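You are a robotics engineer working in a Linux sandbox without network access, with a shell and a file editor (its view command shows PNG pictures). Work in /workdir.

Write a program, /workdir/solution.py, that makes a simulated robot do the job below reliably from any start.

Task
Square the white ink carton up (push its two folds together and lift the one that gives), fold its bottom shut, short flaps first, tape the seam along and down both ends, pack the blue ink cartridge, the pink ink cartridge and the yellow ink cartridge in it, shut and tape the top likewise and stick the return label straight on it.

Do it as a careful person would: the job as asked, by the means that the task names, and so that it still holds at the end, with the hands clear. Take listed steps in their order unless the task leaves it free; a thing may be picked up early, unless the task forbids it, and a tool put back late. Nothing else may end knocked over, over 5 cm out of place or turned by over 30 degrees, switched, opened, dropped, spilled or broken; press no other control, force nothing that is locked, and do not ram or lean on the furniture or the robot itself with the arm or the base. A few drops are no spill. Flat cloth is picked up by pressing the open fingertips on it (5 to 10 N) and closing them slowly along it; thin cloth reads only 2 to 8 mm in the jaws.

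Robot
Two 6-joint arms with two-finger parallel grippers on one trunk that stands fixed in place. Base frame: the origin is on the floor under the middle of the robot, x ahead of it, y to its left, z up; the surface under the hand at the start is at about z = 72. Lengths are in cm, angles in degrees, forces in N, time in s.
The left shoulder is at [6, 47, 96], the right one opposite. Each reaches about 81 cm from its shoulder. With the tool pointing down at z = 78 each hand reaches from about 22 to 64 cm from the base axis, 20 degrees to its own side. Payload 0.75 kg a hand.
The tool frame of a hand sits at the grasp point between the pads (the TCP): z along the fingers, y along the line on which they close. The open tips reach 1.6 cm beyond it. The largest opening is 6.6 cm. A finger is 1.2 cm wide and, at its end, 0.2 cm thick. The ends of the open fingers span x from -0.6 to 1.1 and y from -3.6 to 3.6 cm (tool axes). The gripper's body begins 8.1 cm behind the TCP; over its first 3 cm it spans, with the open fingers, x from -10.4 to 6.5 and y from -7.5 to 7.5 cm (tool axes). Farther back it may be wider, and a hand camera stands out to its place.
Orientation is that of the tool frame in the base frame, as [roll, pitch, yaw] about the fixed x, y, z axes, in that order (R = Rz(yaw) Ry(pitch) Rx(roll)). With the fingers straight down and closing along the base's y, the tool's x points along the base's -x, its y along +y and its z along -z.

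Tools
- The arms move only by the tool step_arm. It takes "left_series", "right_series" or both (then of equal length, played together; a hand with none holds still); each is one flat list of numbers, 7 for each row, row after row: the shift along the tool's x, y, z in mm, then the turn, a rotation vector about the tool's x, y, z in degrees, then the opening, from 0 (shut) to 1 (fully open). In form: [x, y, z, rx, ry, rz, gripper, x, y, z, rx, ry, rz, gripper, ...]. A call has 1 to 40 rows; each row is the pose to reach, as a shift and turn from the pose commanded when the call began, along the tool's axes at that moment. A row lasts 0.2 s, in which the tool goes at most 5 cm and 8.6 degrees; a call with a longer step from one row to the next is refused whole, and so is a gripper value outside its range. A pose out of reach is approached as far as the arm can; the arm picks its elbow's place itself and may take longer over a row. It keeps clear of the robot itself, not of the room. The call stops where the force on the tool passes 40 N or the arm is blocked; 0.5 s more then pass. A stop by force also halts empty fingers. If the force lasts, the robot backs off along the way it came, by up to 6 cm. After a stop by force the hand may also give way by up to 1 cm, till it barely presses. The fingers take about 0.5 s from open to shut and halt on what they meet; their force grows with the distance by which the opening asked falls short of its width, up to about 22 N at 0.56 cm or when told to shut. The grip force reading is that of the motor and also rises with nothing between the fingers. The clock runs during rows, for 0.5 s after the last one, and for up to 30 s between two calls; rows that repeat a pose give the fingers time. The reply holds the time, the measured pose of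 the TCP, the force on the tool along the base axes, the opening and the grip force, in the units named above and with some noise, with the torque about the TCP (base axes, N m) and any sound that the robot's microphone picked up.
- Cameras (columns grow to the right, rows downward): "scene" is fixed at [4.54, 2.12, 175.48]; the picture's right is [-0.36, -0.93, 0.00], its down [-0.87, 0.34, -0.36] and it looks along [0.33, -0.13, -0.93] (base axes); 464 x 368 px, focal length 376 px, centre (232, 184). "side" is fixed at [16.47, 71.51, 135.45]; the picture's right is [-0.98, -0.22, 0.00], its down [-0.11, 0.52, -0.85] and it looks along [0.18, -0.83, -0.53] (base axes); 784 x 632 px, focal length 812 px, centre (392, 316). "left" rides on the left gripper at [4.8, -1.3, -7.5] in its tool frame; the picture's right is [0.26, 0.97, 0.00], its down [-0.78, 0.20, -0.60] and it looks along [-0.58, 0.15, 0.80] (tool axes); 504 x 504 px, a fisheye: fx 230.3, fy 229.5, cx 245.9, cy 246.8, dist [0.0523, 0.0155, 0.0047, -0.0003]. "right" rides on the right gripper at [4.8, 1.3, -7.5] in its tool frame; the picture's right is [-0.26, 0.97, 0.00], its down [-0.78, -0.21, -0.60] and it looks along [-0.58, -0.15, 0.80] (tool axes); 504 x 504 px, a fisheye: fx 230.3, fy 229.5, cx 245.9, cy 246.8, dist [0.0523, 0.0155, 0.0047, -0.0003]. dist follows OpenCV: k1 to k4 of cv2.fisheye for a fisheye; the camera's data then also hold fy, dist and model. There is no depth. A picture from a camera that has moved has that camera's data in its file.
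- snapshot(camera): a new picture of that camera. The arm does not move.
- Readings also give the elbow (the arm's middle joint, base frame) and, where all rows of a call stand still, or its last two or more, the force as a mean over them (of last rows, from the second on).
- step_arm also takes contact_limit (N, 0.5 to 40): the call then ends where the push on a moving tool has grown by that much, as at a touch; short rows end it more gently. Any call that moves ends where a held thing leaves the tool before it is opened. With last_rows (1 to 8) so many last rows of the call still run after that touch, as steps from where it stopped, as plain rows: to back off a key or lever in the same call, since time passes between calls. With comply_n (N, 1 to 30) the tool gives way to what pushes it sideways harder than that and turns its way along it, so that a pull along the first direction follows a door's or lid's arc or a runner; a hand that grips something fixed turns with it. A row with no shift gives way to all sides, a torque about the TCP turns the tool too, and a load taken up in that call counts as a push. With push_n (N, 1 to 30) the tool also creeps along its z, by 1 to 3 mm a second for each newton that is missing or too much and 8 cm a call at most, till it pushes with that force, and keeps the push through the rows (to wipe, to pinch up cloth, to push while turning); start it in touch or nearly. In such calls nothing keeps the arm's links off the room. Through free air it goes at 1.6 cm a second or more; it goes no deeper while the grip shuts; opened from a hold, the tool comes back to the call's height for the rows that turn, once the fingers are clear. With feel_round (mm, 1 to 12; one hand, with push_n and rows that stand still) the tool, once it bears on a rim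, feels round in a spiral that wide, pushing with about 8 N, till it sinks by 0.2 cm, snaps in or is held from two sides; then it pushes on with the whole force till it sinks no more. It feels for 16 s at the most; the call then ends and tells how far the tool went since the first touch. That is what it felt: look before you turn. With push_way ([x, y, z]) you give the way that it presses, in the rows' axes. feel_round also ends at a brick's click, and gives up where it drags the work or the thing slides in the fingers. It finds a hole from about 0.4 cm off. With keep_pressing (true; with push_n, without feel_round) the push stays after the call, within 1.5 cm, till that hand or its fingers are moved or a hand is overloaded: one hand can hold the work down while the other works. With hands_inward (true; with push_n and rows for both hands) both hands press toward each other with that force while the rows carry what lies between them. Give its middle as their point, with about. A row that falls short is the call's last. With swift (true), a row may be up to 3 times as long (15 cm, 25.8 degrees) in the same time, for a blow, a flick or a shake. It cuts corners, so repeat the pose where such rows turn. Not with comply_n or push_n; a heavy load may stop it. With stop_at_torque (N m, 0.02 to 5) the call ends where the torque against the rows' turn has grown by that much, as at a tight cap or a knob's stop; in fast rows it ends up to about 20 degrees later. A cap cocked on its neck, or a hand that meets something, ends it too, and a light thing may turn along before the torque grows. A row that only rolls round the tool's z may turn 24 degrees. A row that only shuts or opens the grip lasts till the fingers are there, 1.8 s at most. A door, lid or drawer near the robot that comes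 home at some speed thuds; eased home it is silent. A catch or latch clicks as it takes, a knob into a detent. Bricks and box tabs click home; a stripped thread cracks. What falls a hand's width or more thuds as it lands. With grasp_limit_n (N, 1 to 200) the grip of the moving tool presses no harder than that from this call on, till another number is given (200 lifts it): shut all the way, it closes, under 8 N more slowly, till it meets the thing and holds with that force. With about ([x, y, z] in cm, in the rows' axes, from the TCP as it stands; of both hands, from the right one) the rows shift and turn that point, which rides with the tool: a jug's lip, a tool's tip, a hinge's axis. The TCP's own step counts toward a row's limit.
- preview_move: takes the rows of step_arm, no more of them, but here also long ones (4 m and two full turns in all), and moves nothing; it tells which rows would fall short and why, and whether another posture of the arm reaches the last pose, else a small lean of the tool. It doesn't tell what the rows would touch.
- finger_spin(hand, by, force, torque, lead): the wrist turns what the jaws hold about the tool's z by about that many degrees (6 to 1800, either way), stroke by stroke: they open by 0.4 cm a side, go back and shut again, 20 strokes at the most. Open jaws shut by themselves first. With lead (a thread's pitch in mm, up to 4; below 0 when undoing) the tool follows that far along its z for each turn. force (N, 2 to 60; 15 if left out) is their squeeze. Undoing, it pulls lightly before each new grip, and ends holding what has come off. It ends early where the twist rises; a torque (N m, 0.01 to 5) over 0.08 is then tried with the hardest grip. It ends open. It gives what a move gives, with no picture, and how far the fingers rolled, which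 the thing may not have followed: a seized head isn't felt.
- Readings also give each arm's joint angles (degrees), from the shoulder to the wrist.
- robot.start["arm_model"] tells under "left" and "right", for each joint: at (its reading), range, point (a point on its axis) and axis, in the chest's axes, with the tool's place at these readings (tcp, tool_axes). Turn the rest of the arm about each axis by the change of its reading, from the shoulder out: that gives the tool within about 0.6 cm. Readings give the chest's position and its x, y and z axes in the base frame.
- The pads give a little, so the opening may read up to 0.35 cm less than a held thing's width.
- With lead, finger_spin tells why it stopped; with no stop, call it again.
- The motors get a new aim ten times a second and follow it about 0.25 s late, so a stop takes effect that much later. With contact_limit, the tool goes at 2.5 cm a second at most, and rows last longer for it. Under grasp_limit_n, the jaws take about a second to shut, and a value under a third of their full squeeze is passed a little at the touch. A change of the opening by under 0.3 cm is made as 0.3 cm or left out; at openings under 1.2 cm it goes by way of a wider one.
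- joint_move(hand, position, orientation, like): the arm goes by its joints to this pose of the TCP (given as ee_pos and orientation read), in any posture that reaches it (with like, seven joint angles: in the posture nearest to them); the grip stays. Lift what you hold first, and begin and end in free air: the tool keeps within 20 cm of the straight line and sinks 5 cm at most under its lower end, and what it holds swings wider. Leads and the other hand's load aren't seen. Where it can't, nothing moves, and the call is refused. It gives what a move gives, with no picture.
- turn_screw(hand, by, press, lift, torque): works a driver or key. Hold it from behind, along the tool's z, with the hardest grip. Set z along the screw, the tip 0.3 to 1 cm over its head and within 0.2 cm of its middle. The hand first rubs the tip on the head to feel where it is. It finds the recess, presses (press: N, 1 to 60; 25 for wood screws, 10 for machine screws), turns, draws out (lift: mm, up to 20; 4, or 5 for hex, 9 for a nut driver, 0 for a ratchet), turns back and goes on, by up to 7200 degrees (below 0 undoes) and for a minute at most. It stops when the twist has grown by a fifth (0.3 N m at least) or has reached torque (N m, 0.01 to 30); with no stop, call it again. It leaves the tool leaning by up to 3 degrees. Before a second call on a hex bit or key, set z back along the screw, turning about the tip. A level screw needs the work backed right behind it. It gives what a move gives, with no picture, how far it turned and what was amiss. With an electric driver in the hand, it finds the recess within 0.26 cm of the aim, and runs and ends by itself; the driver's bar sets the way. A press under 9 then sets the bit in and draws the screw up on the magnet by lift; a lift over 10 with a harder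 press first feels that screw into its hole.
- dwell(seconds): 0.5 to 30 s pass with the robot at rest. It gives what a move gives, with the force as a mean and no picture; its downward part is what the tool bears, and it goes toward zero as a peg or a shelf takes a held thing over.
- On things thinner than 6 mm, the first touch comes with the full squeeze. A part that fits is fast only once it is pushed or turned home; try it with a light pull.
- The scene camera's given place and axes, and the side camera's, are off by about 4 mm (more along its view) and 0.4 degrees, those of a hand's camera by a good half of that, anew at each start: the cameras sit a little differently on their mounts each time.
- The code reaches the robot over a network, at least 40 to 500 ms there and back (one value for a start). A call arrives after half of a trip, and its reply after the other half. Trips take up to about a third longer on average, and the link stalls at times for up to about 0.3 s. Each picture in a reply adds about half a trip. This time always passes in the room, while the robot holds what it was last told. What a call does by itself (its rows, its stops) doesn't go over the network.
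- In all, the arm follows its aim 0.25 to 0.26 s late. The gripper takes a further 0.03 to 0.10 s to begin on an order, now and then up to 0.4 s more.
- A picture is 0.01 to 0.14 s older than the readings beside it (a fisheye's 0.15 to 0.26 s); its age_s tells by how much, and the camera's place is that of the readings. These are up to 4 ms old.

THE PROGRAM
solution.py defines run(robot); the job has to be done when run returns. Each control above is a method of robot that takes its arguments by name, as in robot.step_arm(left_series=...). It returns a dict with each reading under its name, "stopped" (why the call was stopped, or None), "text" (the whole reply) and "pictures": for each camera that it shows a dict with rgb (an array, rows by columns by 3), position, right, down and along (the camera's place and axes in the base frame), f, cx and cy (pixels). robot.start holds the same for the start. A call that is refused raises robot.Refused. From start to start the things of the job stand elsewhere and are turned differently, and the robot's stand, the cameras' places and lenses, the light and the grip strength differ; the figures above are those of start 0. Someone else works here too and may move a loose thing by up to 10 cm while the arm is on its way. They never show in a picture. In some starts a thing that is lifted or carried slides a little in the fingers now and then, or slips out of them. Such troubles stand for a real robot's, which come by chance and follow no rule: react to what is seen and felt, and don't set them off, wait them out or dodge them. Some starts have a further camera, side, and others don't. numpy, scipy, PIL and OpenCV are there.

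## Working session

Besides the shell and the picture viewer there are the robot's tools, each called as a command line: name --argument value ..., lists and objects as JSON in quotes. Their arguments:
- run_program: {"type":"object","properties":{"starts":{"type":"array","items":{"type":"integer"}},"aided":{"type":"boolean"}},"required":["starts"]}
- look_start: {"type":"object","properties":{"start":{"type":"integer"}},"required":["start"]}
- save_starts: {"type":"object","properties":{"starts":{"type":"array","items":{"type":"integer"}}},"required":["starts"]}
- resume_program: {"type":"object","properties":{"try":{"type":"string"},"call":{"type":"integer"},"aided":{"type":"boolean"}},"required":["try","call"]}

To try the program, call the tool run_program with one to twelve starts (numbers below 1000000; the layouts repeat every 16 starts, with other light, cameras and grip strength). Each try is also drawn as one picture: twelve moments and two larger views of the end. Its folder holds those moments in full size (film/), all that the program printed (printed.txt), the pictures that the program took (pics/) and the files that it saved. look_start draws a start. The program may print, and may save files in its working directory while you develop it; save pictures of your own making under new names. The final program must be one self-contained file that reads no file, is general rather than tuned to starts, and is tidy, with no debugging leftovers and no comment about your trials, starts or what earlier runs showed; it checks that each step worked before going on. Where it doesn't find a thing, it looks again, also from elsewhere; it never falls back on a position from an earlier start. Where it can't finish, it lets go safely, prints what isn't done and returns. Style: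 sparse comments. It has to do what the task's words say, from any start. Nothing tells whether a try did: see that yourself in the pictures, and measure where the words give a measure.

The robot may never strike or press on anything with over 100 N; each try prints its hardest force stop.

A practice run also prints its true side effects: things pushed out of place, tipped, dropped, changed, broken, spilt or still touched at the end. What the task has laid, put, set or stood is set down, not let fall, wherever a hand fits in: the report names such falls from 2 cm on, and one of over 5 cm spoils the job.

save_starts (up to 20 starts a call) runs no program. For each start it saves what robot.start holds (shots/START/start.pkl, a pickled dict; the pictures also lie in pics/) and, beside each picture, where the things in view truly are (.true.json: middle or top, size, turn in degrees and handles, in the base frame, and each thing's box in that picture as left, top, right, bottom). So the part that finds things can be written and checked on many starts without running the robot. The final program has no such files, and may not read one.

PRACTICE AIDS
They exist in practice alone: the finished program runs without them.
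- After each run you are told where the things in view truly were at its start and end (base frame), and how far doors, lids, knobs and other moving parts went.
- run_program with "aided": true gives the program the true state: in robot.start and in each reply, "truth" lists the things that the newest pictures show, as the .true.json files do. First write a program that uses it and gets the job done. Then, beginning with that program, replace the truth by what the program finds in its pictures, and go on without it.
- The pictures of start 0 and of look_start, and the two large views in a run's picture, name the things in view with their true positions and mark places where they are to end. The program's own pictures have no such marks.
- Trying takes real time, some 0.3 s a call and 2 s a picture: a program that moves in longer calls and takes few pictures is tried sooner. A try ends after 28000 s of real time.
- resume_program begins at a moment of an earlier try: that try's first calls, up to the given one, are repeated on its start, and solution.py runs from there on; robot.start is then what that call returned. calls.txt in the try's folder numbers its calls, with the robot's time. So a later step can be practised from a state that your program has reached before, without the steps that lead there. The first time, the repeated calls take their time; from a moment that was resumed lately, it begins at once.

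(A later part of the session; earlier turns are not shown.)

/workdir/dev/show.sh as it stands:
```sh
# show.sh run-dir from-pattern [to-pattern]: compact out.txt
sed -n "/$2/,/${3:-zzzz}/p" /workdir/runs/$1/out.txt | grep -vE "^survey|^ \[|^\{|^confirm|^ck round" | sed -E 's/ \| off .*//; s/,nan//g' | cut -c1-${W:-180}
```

```bash
cd /workdir; for s in 0 9; do echo "=== $s"; bash dev/show.sh 077_start$s "#### 2"; done
```

```text
=== 0
#### 2 fold its bottom shut
find q0.92 carton 41.1,-8.0,67.2,96.0,-0,0,0,-0 err 0.1,0.1,-0.8,1.2,0
  choose carry [ 0.  -3.  24.   0.  37.9] 3.3 | l strain 0.7
  choose carry [  0.    0.   -8.  180.   75.8] 0.3
106carried l 29.9,51.8,108.1 lag -0.1,0.3,-0.1 F 1,-0,-1 | r 38.1,-15.8,96.3 lag -0.0,0.3,0.0 F -2,-2,-2 |  C=[37.7, -15.9, 86.4]/-37/93 bb=-1 bt=1 fb=-2 LW=86
find q0.88 carton 43.1,-9.8,143.2,84.6,-0,0,0,-0 err 0.5,-0.4,0.2,-5.4,-0
  choose fingertip [300  24  90] 1.2
  choose fingertip [80 36 90] 3.0 | r strain 0.2 9@7 0.5 11@7 0.0
114half l 33.8,-7.6,94.2 lag 0.8,0.2,-0.1 F -2,-0,1 | r 48.2,-17.7,94.9 lag -0.4,0.4,-0.8 F 7,-3,7 |  C=[38.3, -15.8, 84.6]/-37/90 bb=-1 bt=1 fb=-1 lb=30 LW=85 rb=30
116folded l 36.1,-9.4,90.3 lag 0.5,0.4,-1.7 F -5,6,8 | r 46.4,-15.7,91.8 lag -0.7,-0.1,-3.2 F 2,-2,22 |  C=[38.3, -15.8, 84.6]/-37/90 bb=-2 bt=2 fb=-19 lb=83 LW=86 rb=68
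  choose crease [110  16   0] 2.8 | l strain 0.6 9@1 0.2
123creased l 34.4,-3.5,86.3 lag 0.2,0.1,0.4 F 2,-3,0 | r 46.4,-15.7,91.7 lag -0.6,-0.1,-3.1 F 3,-3,17 |  C=[38.6, -15.4, 84.6]/-37/90 bb=-1 fb=-23 ft=-3 lb=163 LW=89 rb=69
128sprung l 34.7,-3.6,99.3 lag 0.0,0.1,-0.4 F -3,6,-3 | r 46.3,-15.7,91.6 lag -0.6,-0.1,-3.0 F 1,-2,18 |  C=[38.7, -15.3, 84.6]/-37/90 bb=-1 bt=1 fb=-24 ft=-5 lb=99 LW=92 rb=69
ck creased 129 t 326 real 543
  choose fingertip [300  36  60] 0.7
131half l 47.7,-4.2,95.2 lag -1.5,-1.5,-0.4 F 1,8,0 | r 46.3,-15.8,91.6 lag -0.6,0.0,-3.0 F -1,-6,21 |  C=[38.4, -15.6, 84.6]/-35/88 bb=14 bt=1 fb=-21 ft=-6 lb=99 LW=92 rb=68
133folded l 45.5,-7.0,90.5 lag -1.1,-1.1,-0.5 F -2,7,-2 | r 46.4,-15.9,91.7 lag -0.6,0.1,-3.1 F 0,-5,19 |  C=[35.8, -19.8, 84.2]/-27/87 bb=2 bt=-1 fb=10 ft=18 lb=99 LW=88 rb=64
136pressed l 45.3,-6.8,89.8 lag -0.9,-1.2,0.2 F -1,10,3 | r 46.4,-15.9,91.7 lag -0.6,0.1,-3.1 F 0,-4,19 |  C=[35.7, -19.9, 84.2]/-27/87 bb=2 bt=-1 fb=10 ft=18 lb=99 LW=88 rb=64
138unpinned l 44.4,-7.4,89.4 lag 0.0,-0.7,0.6 F -2,4,1 | r 45.4,-15.9,98.6 lag 0.4,0.1,0.0 F -1,0,-1 |  C=[34.5, -21.0, 84.6]/-19/90 bb=1 bt=-1 fb=2 ft=7 lb=99 LW=87 rb=40
  choose fingertip [100  48 120] 1.1
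141half l 44.3,-7.4,89.2 lag 0.1,-0.7,0.7 F -1,3,1 | r 40.4,-13.7,94.7 lag -0.4,-0.2,-0.1 F 2,-0,0 |  C=[34.6, -21.2, 84.6]/-19/90 bb=1 fb=3 ft=6 lb=99 LW=87 rb=40
  !! 143 ['stopped in row 7 (right hand): the force on the tool passed its limit at 41 N (the readings are from after the stop); the commanded pose is now the measured one']
143folded l 46.0,-6.1,89.1 lag -1.6,-2.0,0.9 F 2,-3,1 | r 43.1,-11.9,95.1 lag 0.0,-0.0,0.0 F -0,-1,2 |  C=[36.5, -20.5, 84.6]/-13/90 bb=1 bt=1 fb=5 ft=2 lb=99 LW=87 rb=40
147shut l 46.8,-5.6,103.3 lag -1.6,-1.3,-1.2 F 6,-6,4 | r 41.2,-12.6,101.9 lag -0.2,-0.1,0.2 F -0,-0,-2 |  C=[36.4, -20.2, 84.6]/-13/90 bb=1 bt=2 fb=2 ft=1 lb=99 LW=87 rb=40
find q0.85 carton 39.9,-12.9,167.8,73.4,0,0,0,-0 err 1.8,-0.2,0.8,-16.6,-40,-2
  choose overbend [ 45 -30] 116.8 | l strain 17.7 q [-91.  20.  11. -76.   5. -89.]..[-39.  75. 116.  64.  90. 109.] spare -1.6 chest@0 -6.2 | r strain 69.0 q [  10.   27.   11.   
  choose carry [  0.    3.  -24.    0.   39.1] 18.0 | l strain 15.4 q [-66.  51.  11.  18.  82.  94.]..[-63.  62.  32.  26. 111. 134.] spare -2.7
  choose carry [   1.     0.    -8.   180.  -101.7] 0.4
156carried l 29.6,52.7,108.7 lag 0.2,-0.6,-0.7 F 1,0,0 | r 36.1,-4.0,95.9 lag 0.1,-0.1,0.4 F -2,-2,-3 |  C=[35.6, -4.1, 86.2]/-114/93 bb=1 fb=-2 ft=1 lb=99 LW=87 rb=40
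find q0.85 carton 42.9,-7.3,65.9,89.9,0,0,0,-0 err -0.0,-0.2,-0.1,-0.1,-40
  choose carry [ 0.  -3.  24.   0.  38.6] 3.2 | l strain 0.6
  choose carry [  0.    0.   -8.  180.   77.1] 0.3
166carried l 29.6,52.7,108.7 lag 0.2,-0.6,-0.7 F 0,1,-0 | r 37.5,-15.2,96.0 lag -0.1,0.1,0.3 F -2,-2,-2 |  C=[37.3, -15.4, 86.7]/-37/93 bb=1 bt=1 fb=-3 ft=1 lb=99 LW=87 rb=40
find q0.79 carton 44.0,-10.7,145.8,103.3,0,0,0,-0 err 2.1,-1.4,2.8,13.3
  choose overbend [ 55 -10] 1.2
177astride l 38.1,1.7,84.8 lag -0.0,-0.0,-0.0 F -1,-2,0 | r 49.8,-23.1,84.7 lag -0.0,-0.0,-0.0 F -2,-1,-1 |  C=[37.4, -16.2, 84.6]/-36/90 bb=1 bt=1 fb=-1 lb=99 LW=87 rb=40
179skew91 l 38.0,1.0,84.8 lag 0.2,-0.2,0.1 F -6,6,1 | r 49.1,-21.7,84.8 lag -0.8,0.9,0.1 F 7,-6,0 |  C=[36.3, -16.0, 84.6]/-39/90 bb=1 fb=-1 lb=99 LW=87 rb=40
180skew79 l 38.0,0.9,84.8 lag 0.1,-0.5,0.1 F -8,14,4 | r 49.0,-21.5,85.1 lag -2.1,2.4,-0.2 F 10,-16,1 |  C=[36.1, -15.8, 84.7]/-38/90 bb=1 fb=-1 lb=99 LW=87 rb=40
181skew67 l 38.1,0.8,84.7 lag -0.0,-0.9,0.2 F -8,23,8 | r 48.8,-21.8,85.2 lag -3.3,4.5,-0.3 F 9,-28,4 |  C=[35.7, -15.7, 84.8]/-39/90 bb=1 fb=-1 lb=99 LW=87 rb=40
  !! 182 ['stopped in row 4 (right hand): the arm was blocked (hand on something outside); the commanded pose is now the measured one']
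182skew55 l 38.1,0.6,84.3 lag 0.0,0.0,0.1 F 2,1,1 | r 48.9,-22.4,85.4 lag 0.0,0.0,0.0 F -4,-3,-1 |  C=[35.7, -15.8, 84.9]/-40/90 bb=1 fb=-1 lb=99 LW=87 rb=40
find q0.73 carton 40.8,-10.5,139.7,87.7,0,0,0,0 err 0.7,-0.6,0.7,-2.3,-40,1
  choose fingertip [300  24  90] 1.1
  choose fingertip [120  12 240] 2.1
  !! confirm carton not seen 0.42
Again: the carton has moved.
FAILED it does not work out
=== 9
#### 2 fold its bottom shut
find q0.89 carton 40.6,-8.6,66.6,94.1,0,-0,-0,-0 err -0.8,0.0,-0.4,1.5,-0
  choose carry [ 0.  -3.  24.   0.  38.2] 3.3 | l strain 0.7
  choose carry [  0.    0.    0.  180.   76.4] 0.2
105carried l 30.0,52.3,108.2 lag -0.2,-0.3,-0.2 F 1,0,-0 | r 37.8,-15.4,96.2 lag 0.1,-0.1,0.1 F 0,0,-1 |  C=[37.8, -15.5, 86.2]/-37/93 bb=-1 fb=-2 LW=84
find q0.87 carton 42.5,-9.6,143.6,83.0,0,0,0,-0 err -0.2,-0.4,0.6,-7.0,0,0
  choose overbend [ 45 -30] 74.7 | l strain 1.7 q [ -84.   20.   82.  -76.    5. -100.]..[-39.  38. 116.  67.  45. 109.] spare 11.3 chest@0 -3.3 | r strain 54.5 q [  10.   27.   11
  choose carry [  1.   -3.   24.    0.  -80.9] 18.9 | l strain 18.3 q [-68.  36.  11. -22.  67. -31.]..[-50.  62.  56.  12.  91.  69.] spare -3.7
  choose carry [  1.    0.   -8.  180.  -80.9] 0.4
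115carried l 30.0,52.3,108.2 lag -0.1,-0.3,-0.2 F -0,-1,1 | r 35.7,-4.8,96.2 lag -0.0,0.1,0.1 F -1,-2,-1 |  C=[35.7, -5.1, 86.4]/-117/93 bb=-1 fb=-2 LW=84
find q0.90 carton 41.7,-9.2,63.1,84.0,0,0,0,-0 err -0.8,0.1,0.1,1.2,0
  choose carry [  0.   -3.   24.  180.   39.9] 3.9 | l strain 1.3 q [ -60.   34.   38.  -22.   61. -162.]..[ -50.   42.   61.   -7.   90. -110.] spare 1.7
  choose carry [  0.    0.   -8.  180.   79.9] 0.3
125carried l 29.9,52.4,108.3 lag -0.1,-0.3,-0.2 F -0,-0,-1 | r 36.7,-14.6,96.2 lag 0.0,0.0,0.1 F -1,0,-2 |  C=[36.7, -14.8, 86.4]/-37/93 bb=-1 fb=-2 LW=83
find q0.88 carton 41.6,-9.0,143.1,81.2,0,0,0,-0 err -0.2,-0.6,1.1,-8.8,0,-0
  choose overbend [ 45 -30] 75.0 | l strain 1.7 q [ -85.   20.   86.  -76.    5. -102.]..[-39.  36. 116.  69.  44. 109.] spare 12.6 chest@0 -4.2 | r strain 51.1 q [  10.   27.   11
  choose carry [  1.   -3.   24.    0.  -79.7] 15.4 | l strain 14.8 q [-69.  34.  11. -22.  66. -31.]..[-50.  62.  58.  12.  92.  69.] spare -2.6
  choose carry [  1.    0.   -8.  180.  -79.7] 0.4
  !! confirm carton not seen 0.49
Again: the carton has moved.
find q0.88 carton 41.6,-9.0,143.1,81.2,0,0,0,-0 err -0.2,-0.6,1.1,-8.8,0,-0
  choose overbend [ 45 -30] 75.0 | l strain 1.7 q [ -85.   20.   86.  -76.    5. -102.]..[-39.  36. 116.  69.  44. 109.] spare 12.6 chest@0 -4.2 | r strain 51.1 q [  10.   27.   11
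  choose carry [  1.   -3.   24.    0.  -79.7] 15.4 | l strain 14.8 q [-69.  34.  11. -22.  66. -31.]..[-50.  62.  58.  12.  92.  69.] spare -2.6
  choose carry [  1.    0.   -8.  180.  -79.7] 0.4
140carried l 29.9,52.4,108.3 lag -0.1,-0.3,-0.3 F 0,0,0 | r 35.7,-4.6,96.0 lag 0.0,0.1,0.3 F 1,1,-1 |  C=[35.7, -5.0, 86.4]/-116/93 bb=-1 fb=-2 LW=82
find q0.90 carton 41.7,-9.2,63.8,83.1,0,0,0,-0 err -0.8,0.0,-0.2,1.3,0
  choose carry [ 0.  -3.  24.   0.  39.6] 3.6 | l strain 1.0
  choose carry [  0.    0.   -8.  180.   79.2] 0.3
150carried l 29.9,52.4,108.3 lag -0.1,-0.3,-0.3 F -0,-0,0 | r 36.7,-14.6,96.2 lag 0.0,0.1,0.1 F 0,0,-1 |  C=[36.5, -14.7, 86.5]/-37/93 bb=-1 fb=-2 LW=82
FAILED it does not work out
```

View /workdir/runs/077_start0/film.png

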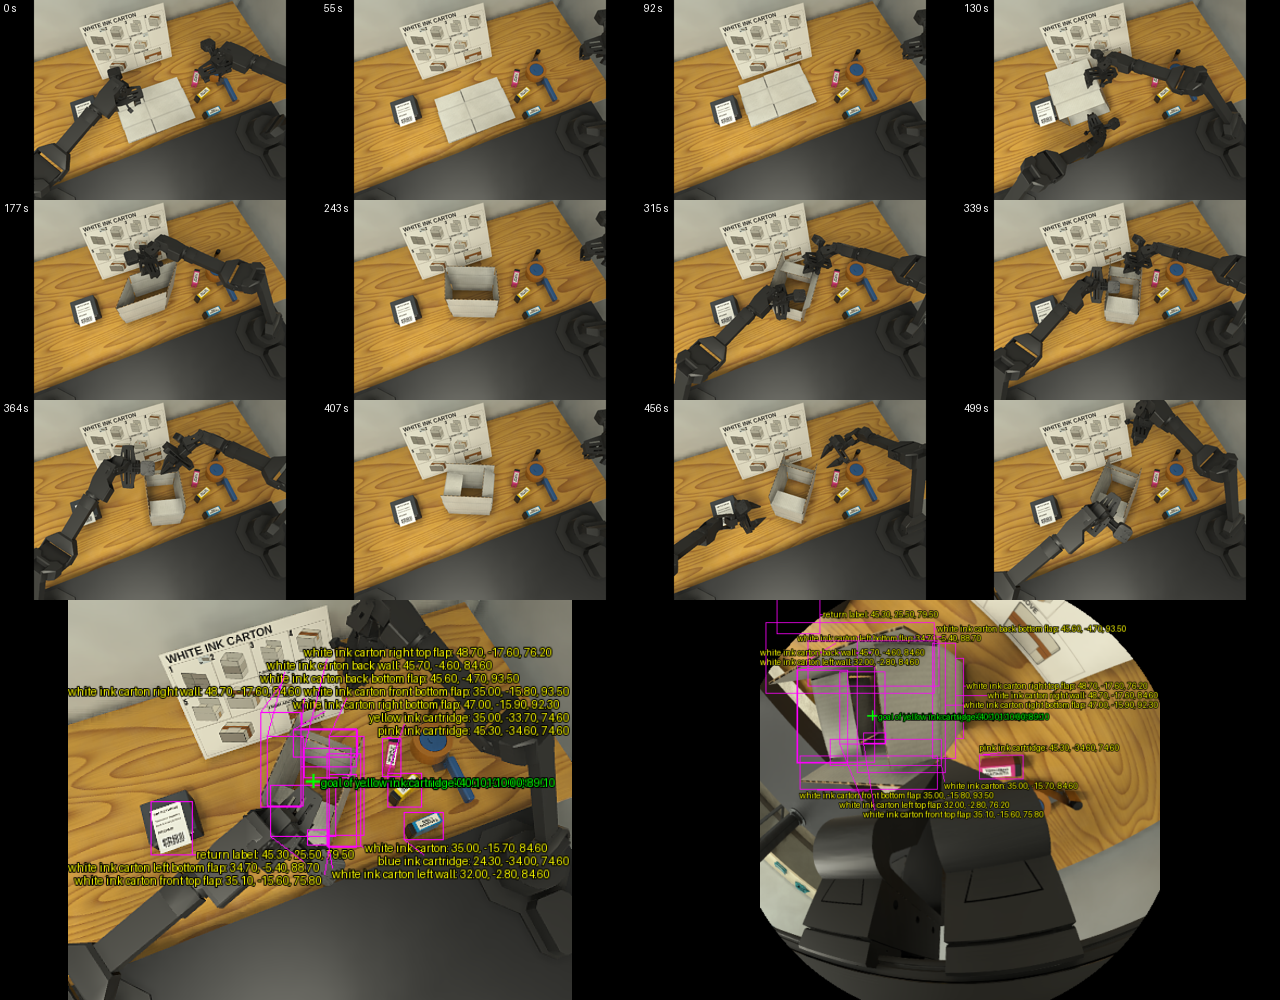

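```bash
cd /workdir; for s in 2 5; do echo "=== $s"; W=200 bash dev/show.sh 077_start$s "#### 2" | grep -v "choose carry" | head -32; done; ls runs/077_start0 | grep -E "^1[1-4].*png"
```

```text
=== 2
#### 2 fold its bottom shut
find q0.89 carton 40.7,-7.9,69.7,92.2,0,0,0,0 err 0.3,-0.3,-0.3,0.5,0
105carried l 30.0,51.8,108.0 lag -0.2,0.3,0.1 F 1,0,0 | r 37.5,-15.4,96.4 lag 0.1,0.1,-0.1 F -1,-0,-1 |  C=[36.6, -15.3, 86.7]/-37/93 fb=-2 ft=1 lb=-1 LW=84
find q0.83 carton 42.4,-10.0,143.5,81.8,0,0,0,-0 err 1.0,-1.0,0.5,-8.2,0,0
  choose overbend [ 45 -30] 74.0 | l strain 1.7 q [-85.  20.  82. -76.   5. -99.]..[-39.  39. 116.  66.  45. 109.] spare 11.2 chest@0 -3.4 | r strain 53.4 q [  10.   27.   11.   37.   57. -122.]..[  2
115carried l 30.0,51.7,108.0 lag -0.1,0.3,0.0 F 1,0,-1 | r 35.7,-4.6,96.1 lag 0.0,0.0,0.2 F -1,-0,-1 |  C=[34.8, -4.4, 86.5]/-117/93 fb=-2 ft=1 lb=-1 LW=83
find q0.89 carton 41.8,-9.0,63.1,82.5,0,0,0,0 err 0.3,-0.2,0.1,0.2,0
  choose overbend [65  0] 0.8
126astride l 41.2,3.7,84.9 lag -0.1,-0.0,-0.1 F 1,-2,-0 | r 42.6,-21.7,84.9 lag 0.1,-0.0,-0.1 F -1,-0,0 |  C=[35.1, -4.3, 84.6]/-118/90 ft=1 lb=-1 LW=83
128skew97 l 41.1,2.3,85.1 lag -0.1,-0.1,-0.2 F 1,0,-0 | r 42.3,-19.9,84.9 lag -0.0,0.2,-0.0 F -2,-2,0 |  C=[34.3, -5.2, 84.6]/-122/90 ft=1 lb=-1 LW=98
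129skew112 l 41.2,1.2,84.9 lag -0.2,-0.2,-0.0 F 0,1,-1 | r 42.0,-18.2,85.0 lag -0.1,0.1,-0.1 F -1,-2,-1 |  C=[33.7, -6.0, 84.6]/-127/90 ft=1 lb=-1 LW=111
130skew127 l 41.1,-0.1,84.9 lag -0.2,-0.2,-0.0 F -0,2,0 | r 41.6,-16.4,84.9 lag -0.1,0.2,-0.0 F -2,-2,-0 |  C=[33.4, -6.4, 84.6]/-134/90 ft=1 lb=-1 LW=124
131skew142 l 40.7,-1.5,84.6 lag 0.1,-0.2,0.3 F -3,7,-2 | r 41.8,-14.9,84.9 lag -0.6,0.6,0.0 F 1,-6,-0 |  C=[33.4, -6.1, 84.6]/-147/90 bt=1 ft=1 lb=-1 LW=135
132skew116 l 40.6,1.1,84.9 lag -0.1,0.1,-0.0 F 2,-2,-2 | r 41.4,-17.1,84.7 lag 0.1,-0.1,0.2 F 4,1,-2 |  C=[33.5, -4.6, 84.6]/-142/90 bt=1 ft=1 lb=-1 LW=119
133skew86 l 40.2,4.1,85.0 lag -0.0,0.1,-0.1 F 1,-3,-0 | r 41.9,-20.1,84.8 lag -0.1,-0.1,0.1 F 0,0,-2 |  C=[33.9, -3.7, 84.6]/-130/90 bt=1 lb=-1 LW=99
find q0.87 carton 40.9,-8.0,49.7,100.3,0,0,0,0 err 0.5,-0.2,-0.3,2.1,0
144carried l 29.8,52.0,108.2 lag 0.0,0.1,-0.1 F 0,-0,-0 | r 38.4,-15.9,96.7 lag 0.2,0.0,-0.4 F -0,-1,-1 |  C=[37.5, -15.6, 86.7]/-37/93 fb=-2 ft=1 lb=-1 LW=89
find q0.83 carton 42.8,-9.7,143.7,87.3,0,0,0,0 err 0.5,-0.5,0.7,-2.7,0,0
  choose fingertip [300  24  90] 1.2
  choose fingertip [80 36 90] 2.9 | r strain 0.2 9@7 0.5 11@7 0.0
152half l 33.4,-7.5,94.3 lag 0.8,0.1,-0.2 F -4,3,1 | r 48.3,-18.1,94.6 lag -0.7,0.9,-0.5 F 2,-6,0 |  C=[37.0, -14.9, 84.6]/-36/90 fb=-1 ft=1 lb=37 LW=84 rb=20
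154folded l 36.3,-8.9,88.8 lag 0.0,0.0,-0.2 F -1,2,-1 | r 45.4,-15.7,88.6 lag 0.1,0.1,0.0 F -1,-1,-1 |  C=[32.9, -10.7, 84.6]/-39/90 bt=1 fb=-1 ft=-2 lb=43 LW=86 rb=7
  choose crease [100  16   0] 2.6 | l strain 0.7 9@1 0.2
161creased l 33.9,-3.1,86.0 lag 0.3,-0.3,0.7 F -4,6,-1 | r 45.4,-15.7,88.7 lag 0.1,0.0,-0.1 F -0,0,-0 |  C=[28.5, -7.0, 84.6]/-41/90 bt=1 fb=-1 ft=-1 lb=58 LW=87 rb=7
166sprung l 34.5,-3.5,98.6 lag -0.1,-0.0,0.3 F 5,-7,2 | r 45.4,-15.6,88.7 lag 0.1,0.0,-0.1 F 1,-1,0 |  C=[28.5, -7.0, 84.6]/-41/90 bt=1 fb=-1 ft=-1 lb=58 LW=87 rb=7
ck creased 167 t 416 real 678
  choose fingertip [300  36  60] 0.6
169half l 45.9,-5.5,94.3 lag -0.0,0.0,0.4 F 7,-6,2 | r 45.4,-15.6,88.8 lag 0.0,0.0,-0.2 F 1,0,-1 |  bb=1 fb=-1 lb=58 LW=87 rb=7
171folded l 45.4,-7.7,94.1 lag -1.3,-0.2,-4.1 F 3,5,21 | r 45.4,-15.6,88.8 lag 0.0,0.0,-0.2 F 1,-0,-0 |  C=[22.3, -7.6, 84.6]/-64/90 bb=3 bt=-1 fb=-1 ft=3 lb=58 LW=89 rb=7
174pressed l 45.3,-7.8,94.1 lag -1.3,-0.2,-4.1 F 9,-1,32 | r 45.4,-15.6,88.8 lag 0.0,0.0,-0.2 F 0,-0,0 |  C=[22.2, -7.6, 84.6]/-64/90 bb=3 bt=-1 fb=-1 ft=3 lb=58 LW=89 rb=7
176unpinned l 45.3,-7.7,94.1 lag -1.3,-0.2,-4.1 F 9,-1,32 | r 45.4,-15.6,98.6 lag 0.1,0.0,-0.0 F 2,1,0 |  C=[22.2, -7.6, 84.6]/-64/90 bb=3 bt=-1 fb=-1 ft=3 lb=58 LW=89 rb=7
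  choose fingertip [100  48 120] 1.1
=== 5
#### 2 fold its bottom shut
find q0.92 carton 40.4,-8.1,70.9,94.9,0,0,0,-0 err 0.1,-0.2,-0.1,0.7,0
106carried l 29.9,52.0,107.9 lag -0.1,0.0,0.1 F 1,0,-0 | r 37.7,-15.5,96.3 lag 0.2,0.0,-0.0 F 2,3,0 |  C=[37.3, -15.3, 86.8]/-37/92 fb=-2 ft=1 LW=86
find q0.91 carton 42.5,-9.6,143.6,84.9,0,0,0,-0 err 0.5,-0.6,0.6,-5.1,0,-0
  choose fingertip [300  24  90] 1.2
  choose fingertip [80 36 90] 3.0 | r strain 0.2 9@7 0.5 11@7 0.0
114half l 33.3,-7.3,94.0 lag 0.7,0.1,0.1 F -6,7,-2 | r 48.0,-18.1,94.6 lag -0.7,1.0,-0.4 F 2,-6,2 |  C=[37.1, -14.9, 84.6]/-37/90 fb=-2 lb=36 LW=84 rb=22
116folded l 36.1,-8.9,89.0 lag -0.0,0.1,-0.4 F 3,-5,4 | r 45.5,-15.4,89.1 lag -0.2,-0.1,-0.5 F 2,-1,5 |  C=[32.4, -10.9, 84.6]/-42/90 bb=-1 bt=1 ft=-1 lb=40 LW=86 rb=8
  choose crease [100  16   0] 2.6 | l strain 0.7 9@1 0.2
123creased l 33.9,-2.9,85.8 lag 0.0,-0.3,0.9 F 2,-2,0 | r 45.3,-15.4,89.0 lag -0.1,-0.2,-0.4 F 1,-1,1 |  C=[27.3, -6.1, 84.6]/-40/90 bb=-1 bt=1 fb=-1 lb=47 LW=87 rb=8
128sprung l 34.4,-3.2,98.5 lag -0.2,-0.1,0.4 F 4,-7,2 | r 45.3,-15.4,88.9 lag -0.0,-0.1,-0.3 F 0,-0,0 |  C=[27.3, -6.1, 84.6]/-40/90 bb=-1 bt=1 fb=-1 lb=47 LW=87 rb=8
ck creased 129 t 326 real 538
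  choose fingertip [300  36  60] 0.6
131half l 45.9,-5.4,94.8 lag -0.3,-0.0,-0.1 F 2,-2,-0 | r 45.2,-15.4,88.9 lag -0.0,-0.1,-0.3 F -1,-0,0 |  C=[24.6, -7.1, 84.6]/-50/90 bb=1 bt=1 fb=-1 lb=47 LW=87 rb=8
133folded l 45.2,-7.7,93.7 lag -1.3,-0.1,-3.7 F 4,6,18 | r 45.2,-15.4,88.9 lag -0.0,-0.2,-0.3 F -1,-1,-1 |  C=[22.8, -8.4, 84.6]/-61/90 bb=2 bt=-1 fb=-1 ft=2 lb=47 LW=89 rb=8
136pressed l 45.2,-7.7,93.7 lag -1.3,-0.1,-3.7 F 2,4,26 | r 45.2,-15.4,88.9 lag -0.0,-0.2,-0.3 F 0,-1,-0 |  C=[22.8, -8.4, 84.6]/-61/90 bb=2 bt=-1 fb=-1 ft=2 lb=47 LW=89 rb=8
138unpinned l 45.2,-7.7,93.7 lag -1.3,-0.1,-3.7 F 2,6,26 | r 44.8,-15.5,98.4 lag 0.4,0.0,0.2 F -1,-0,-1 |  C=[22.8, -8.4, 84.6]/-61/90 bb=2 bt=-1 fb=-1 ft=2 lb=47 LW=89 rb=8
  choose fingertip [100  48 120] 1.1
141half l 45.2,-7.7,93.7 lag -1.3,-0.1,-3.7 F 4,4,26 | r 39.5,-13.7,94.9 lag 0.0,0.0,-0.2 F -2,-0,-0 |  C=[22.8, -8.4, 84.6]/-61/90 bb=2 bt=-1 fb=-1 ft=2 lb=47 LW=89 rb=8
143folded l 45.1,-7.7,93.6 lag -1.3,-0.1,-3.7 F 3,6,27 | r 42.1,-11.7,89.8 lag -0.8,0.4,-0.2 F 3,-1,-2 |  C=[22.7, -8.4, 84.6]/-61/90 bb=2 bt=-1 fb=-1 ft=2 lb=47 LW=89 rb=8
147shut l 44.8,-6.7,102.3 lag -0.2,-0.0,-0.2 F 2,-2,1 | r 40.3,-12.5,102.1 lag 0.1,0.0,0.0 F 1,-0,-1 |  C=[22.6, -8.5, 84.6]/-63/90 bb=1 bt=-1 fb=-1 ft=1 lb=47 LW=92 rb=8
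find q0.83 carton 29.2,-4.9,118.2,90.8,0,0,0,-0 err -0.2,0.1,1.2,0.8,-8
156carried l 30.0,51.9,108.4 lag -0.2,0.2,-0.4 F 0,0,0 | r 37.7,-15.4,96.6 lag -0.2,0.2,-0.3 F -1,-1,-2 |  C=[37.5, -15.5, 86.7]/-37/93 bb=1 fb=-2 ft=1 lb=47 LW=86 rb=8
find q0.88 carton 43.0,-9.7,143.9,85.1,0,0,0,0 err 0.6,-0.7,0.9,-4.9,1
  choose fingertip [300  24  90] 1.2
  choose fingertip [80 36 90] 3.0 | r strain 0.2 9@7 0.5 11@7 0.0
164half l 34.3,-7.5,93.8 lag 0.1,0.1,0.3 F -3,5,-2 | r 47.9,-17.3,94.4 lag -0.1,0.2,-0.3 F 1,-2,-1 |  C=[35.9, -13.8, 84.6]/-39/90 bb=1 fb=-1 ft=1 lb=54 LW=86 rb=11
166folded l 36.3,-9.0,88.9 lag 0.1,0.1,-0.3 F -2,4,-1 | r 46.0,-15.3,89.5 lag -0.3,-0.3,-0.9 F -0,-2,4 |  C=[32.8, -11.1, 84.6]/-42/90 bb=1 bt=1 fb=-1 lb=52 LW=86 rb=9
  choose crease [100  16   0] 2.6 | l strain 0.7 9@1 0.2
173creased l 34.4,-3.3,86.5 lag -0.0,-0.1,0.2 F 0,-0,-0 | r 45.9,-15.3,89.4 lag -0.2,-0.3,-0.8 F 1,0,1 |  C=[32.0, -10.3, 84.6]/-42/90 bt=1 lb=116 LW=87 rb=9
178sprung l 34.7,-3.4,99.2 lag -0.2,-0.1,-0.3 F 2,-3,0 | r 45.8,-15.4,89.3 lag -0.1,-0.2,-0.7 F -0,-0,1 |  C=[31.5, -9.9, 84.6]/-42/90 bt=1 lb=67 LW=87 rb=9
ck creased 179 t 456 real 755
114half_scene.png
116folded_scene.png
116folded_side.png
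123creased_scene.png
123creased_side.png
128sprung_scene.png
131half_scene.png
133folded_scene.png
133folded_side.png
136pressed_scene.png
138unpinned_scene.png
141half_scene.png
143folded_scene.png
143folded_side.png
147shut_scene.png
147shut_side.png
```

```bash
cd /workdir; cat dev/crop.py; python3 dev/crop.py /tmp/a.png 3 150 80 330 260 2.4 runs/077_start0/114half_scene.png runs/077_start0/116folded_scene.png runs/077_start0/131half_scene.png runs/077_start2/152half_scene.png runs/077_start2/154folded_scene.png runs/077_start5/116folded_scene.png; python3 dev/crop.py /tmp/b.png 2 200 100 700 520 1.2 runs/077_start0/116folded_side.png runs/077_start0/133folded_side.png
```

```text
import sys,os,cv2,numpy as np
# crop.py out cols x0 y0 x1 y1 scale files
out,cols=sys.argv[1],int(sys.argv[2]); x0,y0,x1,y1=map(int,sys.argv[3:7]); s=float(sys.argv[7]); ims=[]
for f in sys.argv[8:]:
    im=cv2.resize(cv2.imread(f)[y0:y1,x0:x1],None,fx=s,fy=s,interpolation=cv2.INTER_CUBIC)
    cv2.putText(im,os.path.basename(f)[:-4],(3,14),0,0.5,(0,255,255),1); ims.append(im)
ims+=[ims[0]*0]*(-len(ims)%cols)
cv2.imwrite(out,np.vstack([np.hstack(ims[i:i+cols]) for i in range(0,len(ims),cols)]))
```

View /tmp/a.png

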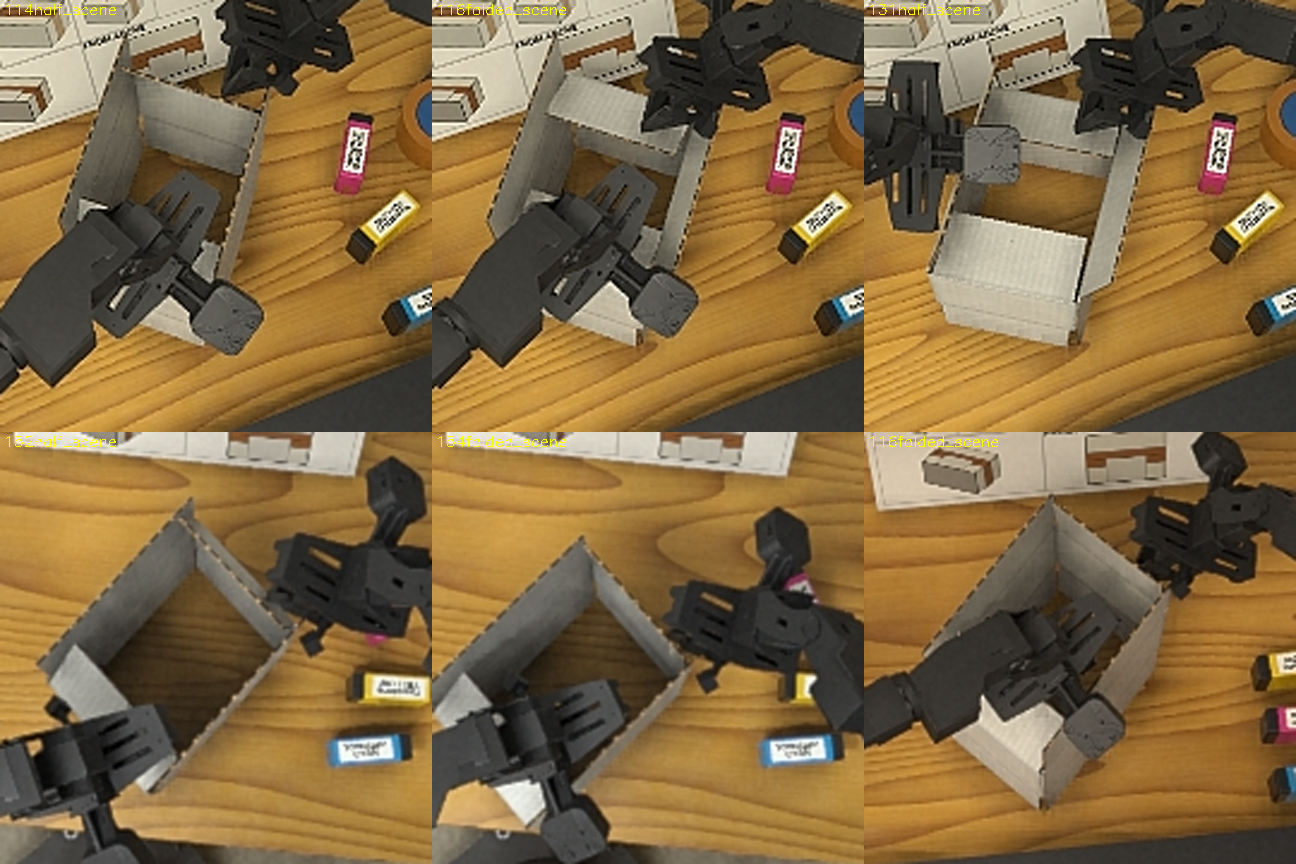

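View /tmp/b.png

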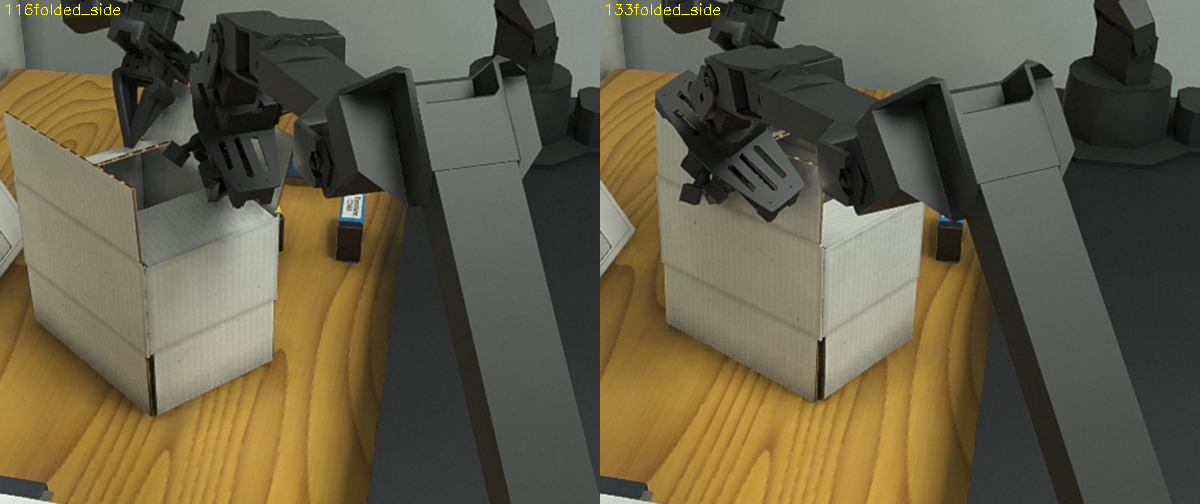

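```bash
cd /workdir; cat /tmp/t7.py; cat dev/lib.py | sed -n 1,110p; cat dev/calib.py | head -20
```

```text
exec(open('/workdir/dev/env.py').read())
def room_of(n):
    cam, d = shot(n)
    rig = offline('070_start0/ck_28.pkl')
    rig.things = {}
    for t in (Label(0,0,0), Gun(0,0,0), Flat(0,0,0), *[Cartridge(c, 0,0,0) for c in COLOURS]):
        x = true_numbers(d['truth'], t)
        if x: rig.things[t.name] = t.at(x)
        else: print('no', t.name)
    v = View(cam); rig.table = see_table(v)
    for h, a in rig.arms.items(): a.angles = d['q'][h]
    rig.things['leaflet'] = Leaflet(95, 0, 0).found(rig, v, True)
    return rig
if __name__ == '__main__':
  for s in range(16):
    rig = room_of(s)
    t = time.time()
    way = clear_way(rig, rig.things['carton'])
    f = Flat(*way[-1][:2, 3], heading(way[-1][:3, 0]))
    print(s, rig.things['leaflet'].numbers, rig.things['carton'].numbers, '->', f.numbers, 'room %.1f' % min(clearance(box_points(f.box(), 2), b) for b in rig.boxes('carton')), '%.1fs' % (time.time() - t))
    dry(rig, squeeze, f)
    dry(rig, stand, f.at(np.r_[f.numbers[:3] + [0.8, 0, 0], 40]))
import collections
import itertools
import math
import re

import cv2
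import numpy as np
from scipy.optimize import least_squares
from scipy.spatial.transform import Rotation

HANDS = ('left', 'right')
X, Y, Z = np.eye(3)
TABLE = 72.
TIP = np.array([0.35, 0, 1.6])


def unit(v):
    v = np.asarray(v, float)
    return v / np.linalg.norm(v)


def from_rotvec(v):
    return cv2.Rodrigues(np.radians(np.asarray(v, float)))[0]


def rot(axis, degrees):
    return from_rotvec(unit(axis) * degrees)


def rotvec(R):
    return Rotation.from_matrix(R).as_rotvec(degrees=True)


def pose(p=(0, 0, 0), R=np.eye(3)):
    T = np.eye(4)
    T[:3, :3], T[:3, 3] = R, p
    return T


def nudge(x):
    return pose(x[:3], from_rotvec(x[3:6]))


def inverse(T):
    return pose(-T[:3, :3].T @ T[:3, 3], T[:3, :3].T)


def apply(T, points):
    return np.asarray(points, float) @ T[:3, :3].T + T[:3, 3]


def shifted(T, d):
    return pose(T[:3, 3] + d, T[:3, :3])


def aim(z, x):
    """Tool axes with the fingers along z and the tool's x as near to x as can be."""
    z = unit(z)
    x = unit(np.asarray(x, float) - z * np.dot(x, z))
    return np.column_stack([x, np.cross(z, x), z])


def blend(A, B, s):
    turn = rotvec(A[:3, :3].T @ B[:3, :3])
    return pose(A[:3, 3] + s * (B[:3, 3] - A[:3, 3]), A[:3, :3] @ from_rotvec(s * turn))


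def gap(A, B):
    alike = ((A[:3, :3] * B[:3, :3]).sum() - 1) / 2
    return np.linalg.norm(A[:3, 3] - B[:3, 3]), math.degrees(math.acos(min(1, max(-1, alike))))


def sin(degrees):
    return math.sin(math.radians(degrees))


def cos(degrees):
    return math.cos(math.radians(degrees))


def heading(v):
    return math.degrees(math.atan2(v[1], v[0]))


def placed(x, y, z, yaw):
    return pose([x, y, z], rot(Z, yaw))


def wrap(degrees, period=360):
    return (degrees + period / 2) % period - period / 2


UPPER, FORE, HAND, CRANK = 30.59, 30.0, 19.97, 11.23
LIMITS = np.array([[-175, 175], [-104, 70], [2, 178], [-175, 175], [-105, 126], [-175, 175]], float)
TOOL_AT_ZERO = np.array([[0, 0, 1], [0, 1, 0], [-1, 0, 0]], float)
SHOULDER = {'left': np.array([6., 47, 96]), 'right': np.array([6., -47, 96])}
MIRROR = {'left': np.array([-1, 1, 1, -1, 1, -1]), 'right': np.ones(6)}


def chain(hand, q):
    """The tool's pose, and each joint's point and axis."""
    R0 = rot(Z, q[0])
    s = SHOULDER[hand]
    elbow = s + R0 @ rot(Y, q[1] + CRANK) @ Z * UPPER
    R2 = R0 @ rot(Y, q[1] + q[2] - 90)
    wrist = elbow + R2 @ X * FORE
    R3 = R2 @ rot(X, q[3])
    R5 = R3 @ rot(Y, q[4]) @ rot(X, q[5])
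    points = np.array([s, s, elbow, wrist, wrist, wrist])
    axes = np.array([Z, R0 @ Y, R0 @ Y, R2 @ X, R3 @ Y, R5 @ X])


PARKED = {'left': np.array([12., -30, 112, 0, 85, 0]), 'right': np.array([-12., -30, 112, 0, 85, 0])}
SURVEY = [(-7, -15, 128, 0, 55, -100), (0, -5, 125, 45, 55, -90), (15, 5, 118, 55, 50, -20), (28, 2, 118, 30, 35, 40),
          (36, 22, 71, 0, 92, 115), (42, 8, 100, 0, 55, 10), (48, 4, 118, -50, 50, 70), (22, -15, 128, -35, 60, 125)]
GRAIN_SCALE = 6
GRAIN_GRID = np.dstack(np.meshgrid(np.arange(16, 92, 1 / GRAIN_SCALE), np.arange(-76, 76, 1 / GRAIN_SCALE), TABLE, indexing='ij'))
FINGER_CORNERS = np.array([[0.9, -3.3, 1.6], [0.9, 3.3, 1.6]])


def blur(image, sigma):
    return cv2.GaussianBlur(image, (0, 0), sigma)


def is_wood(rgb):
    hue, saturation, value = cv2.split(cv2.cvtColor(rgb, cv2.COLOR_RGB2HSV))
    return (hue > 11) & (hue < 33) & (saturation > 75) & (value > 50)


def grain(camera):
```

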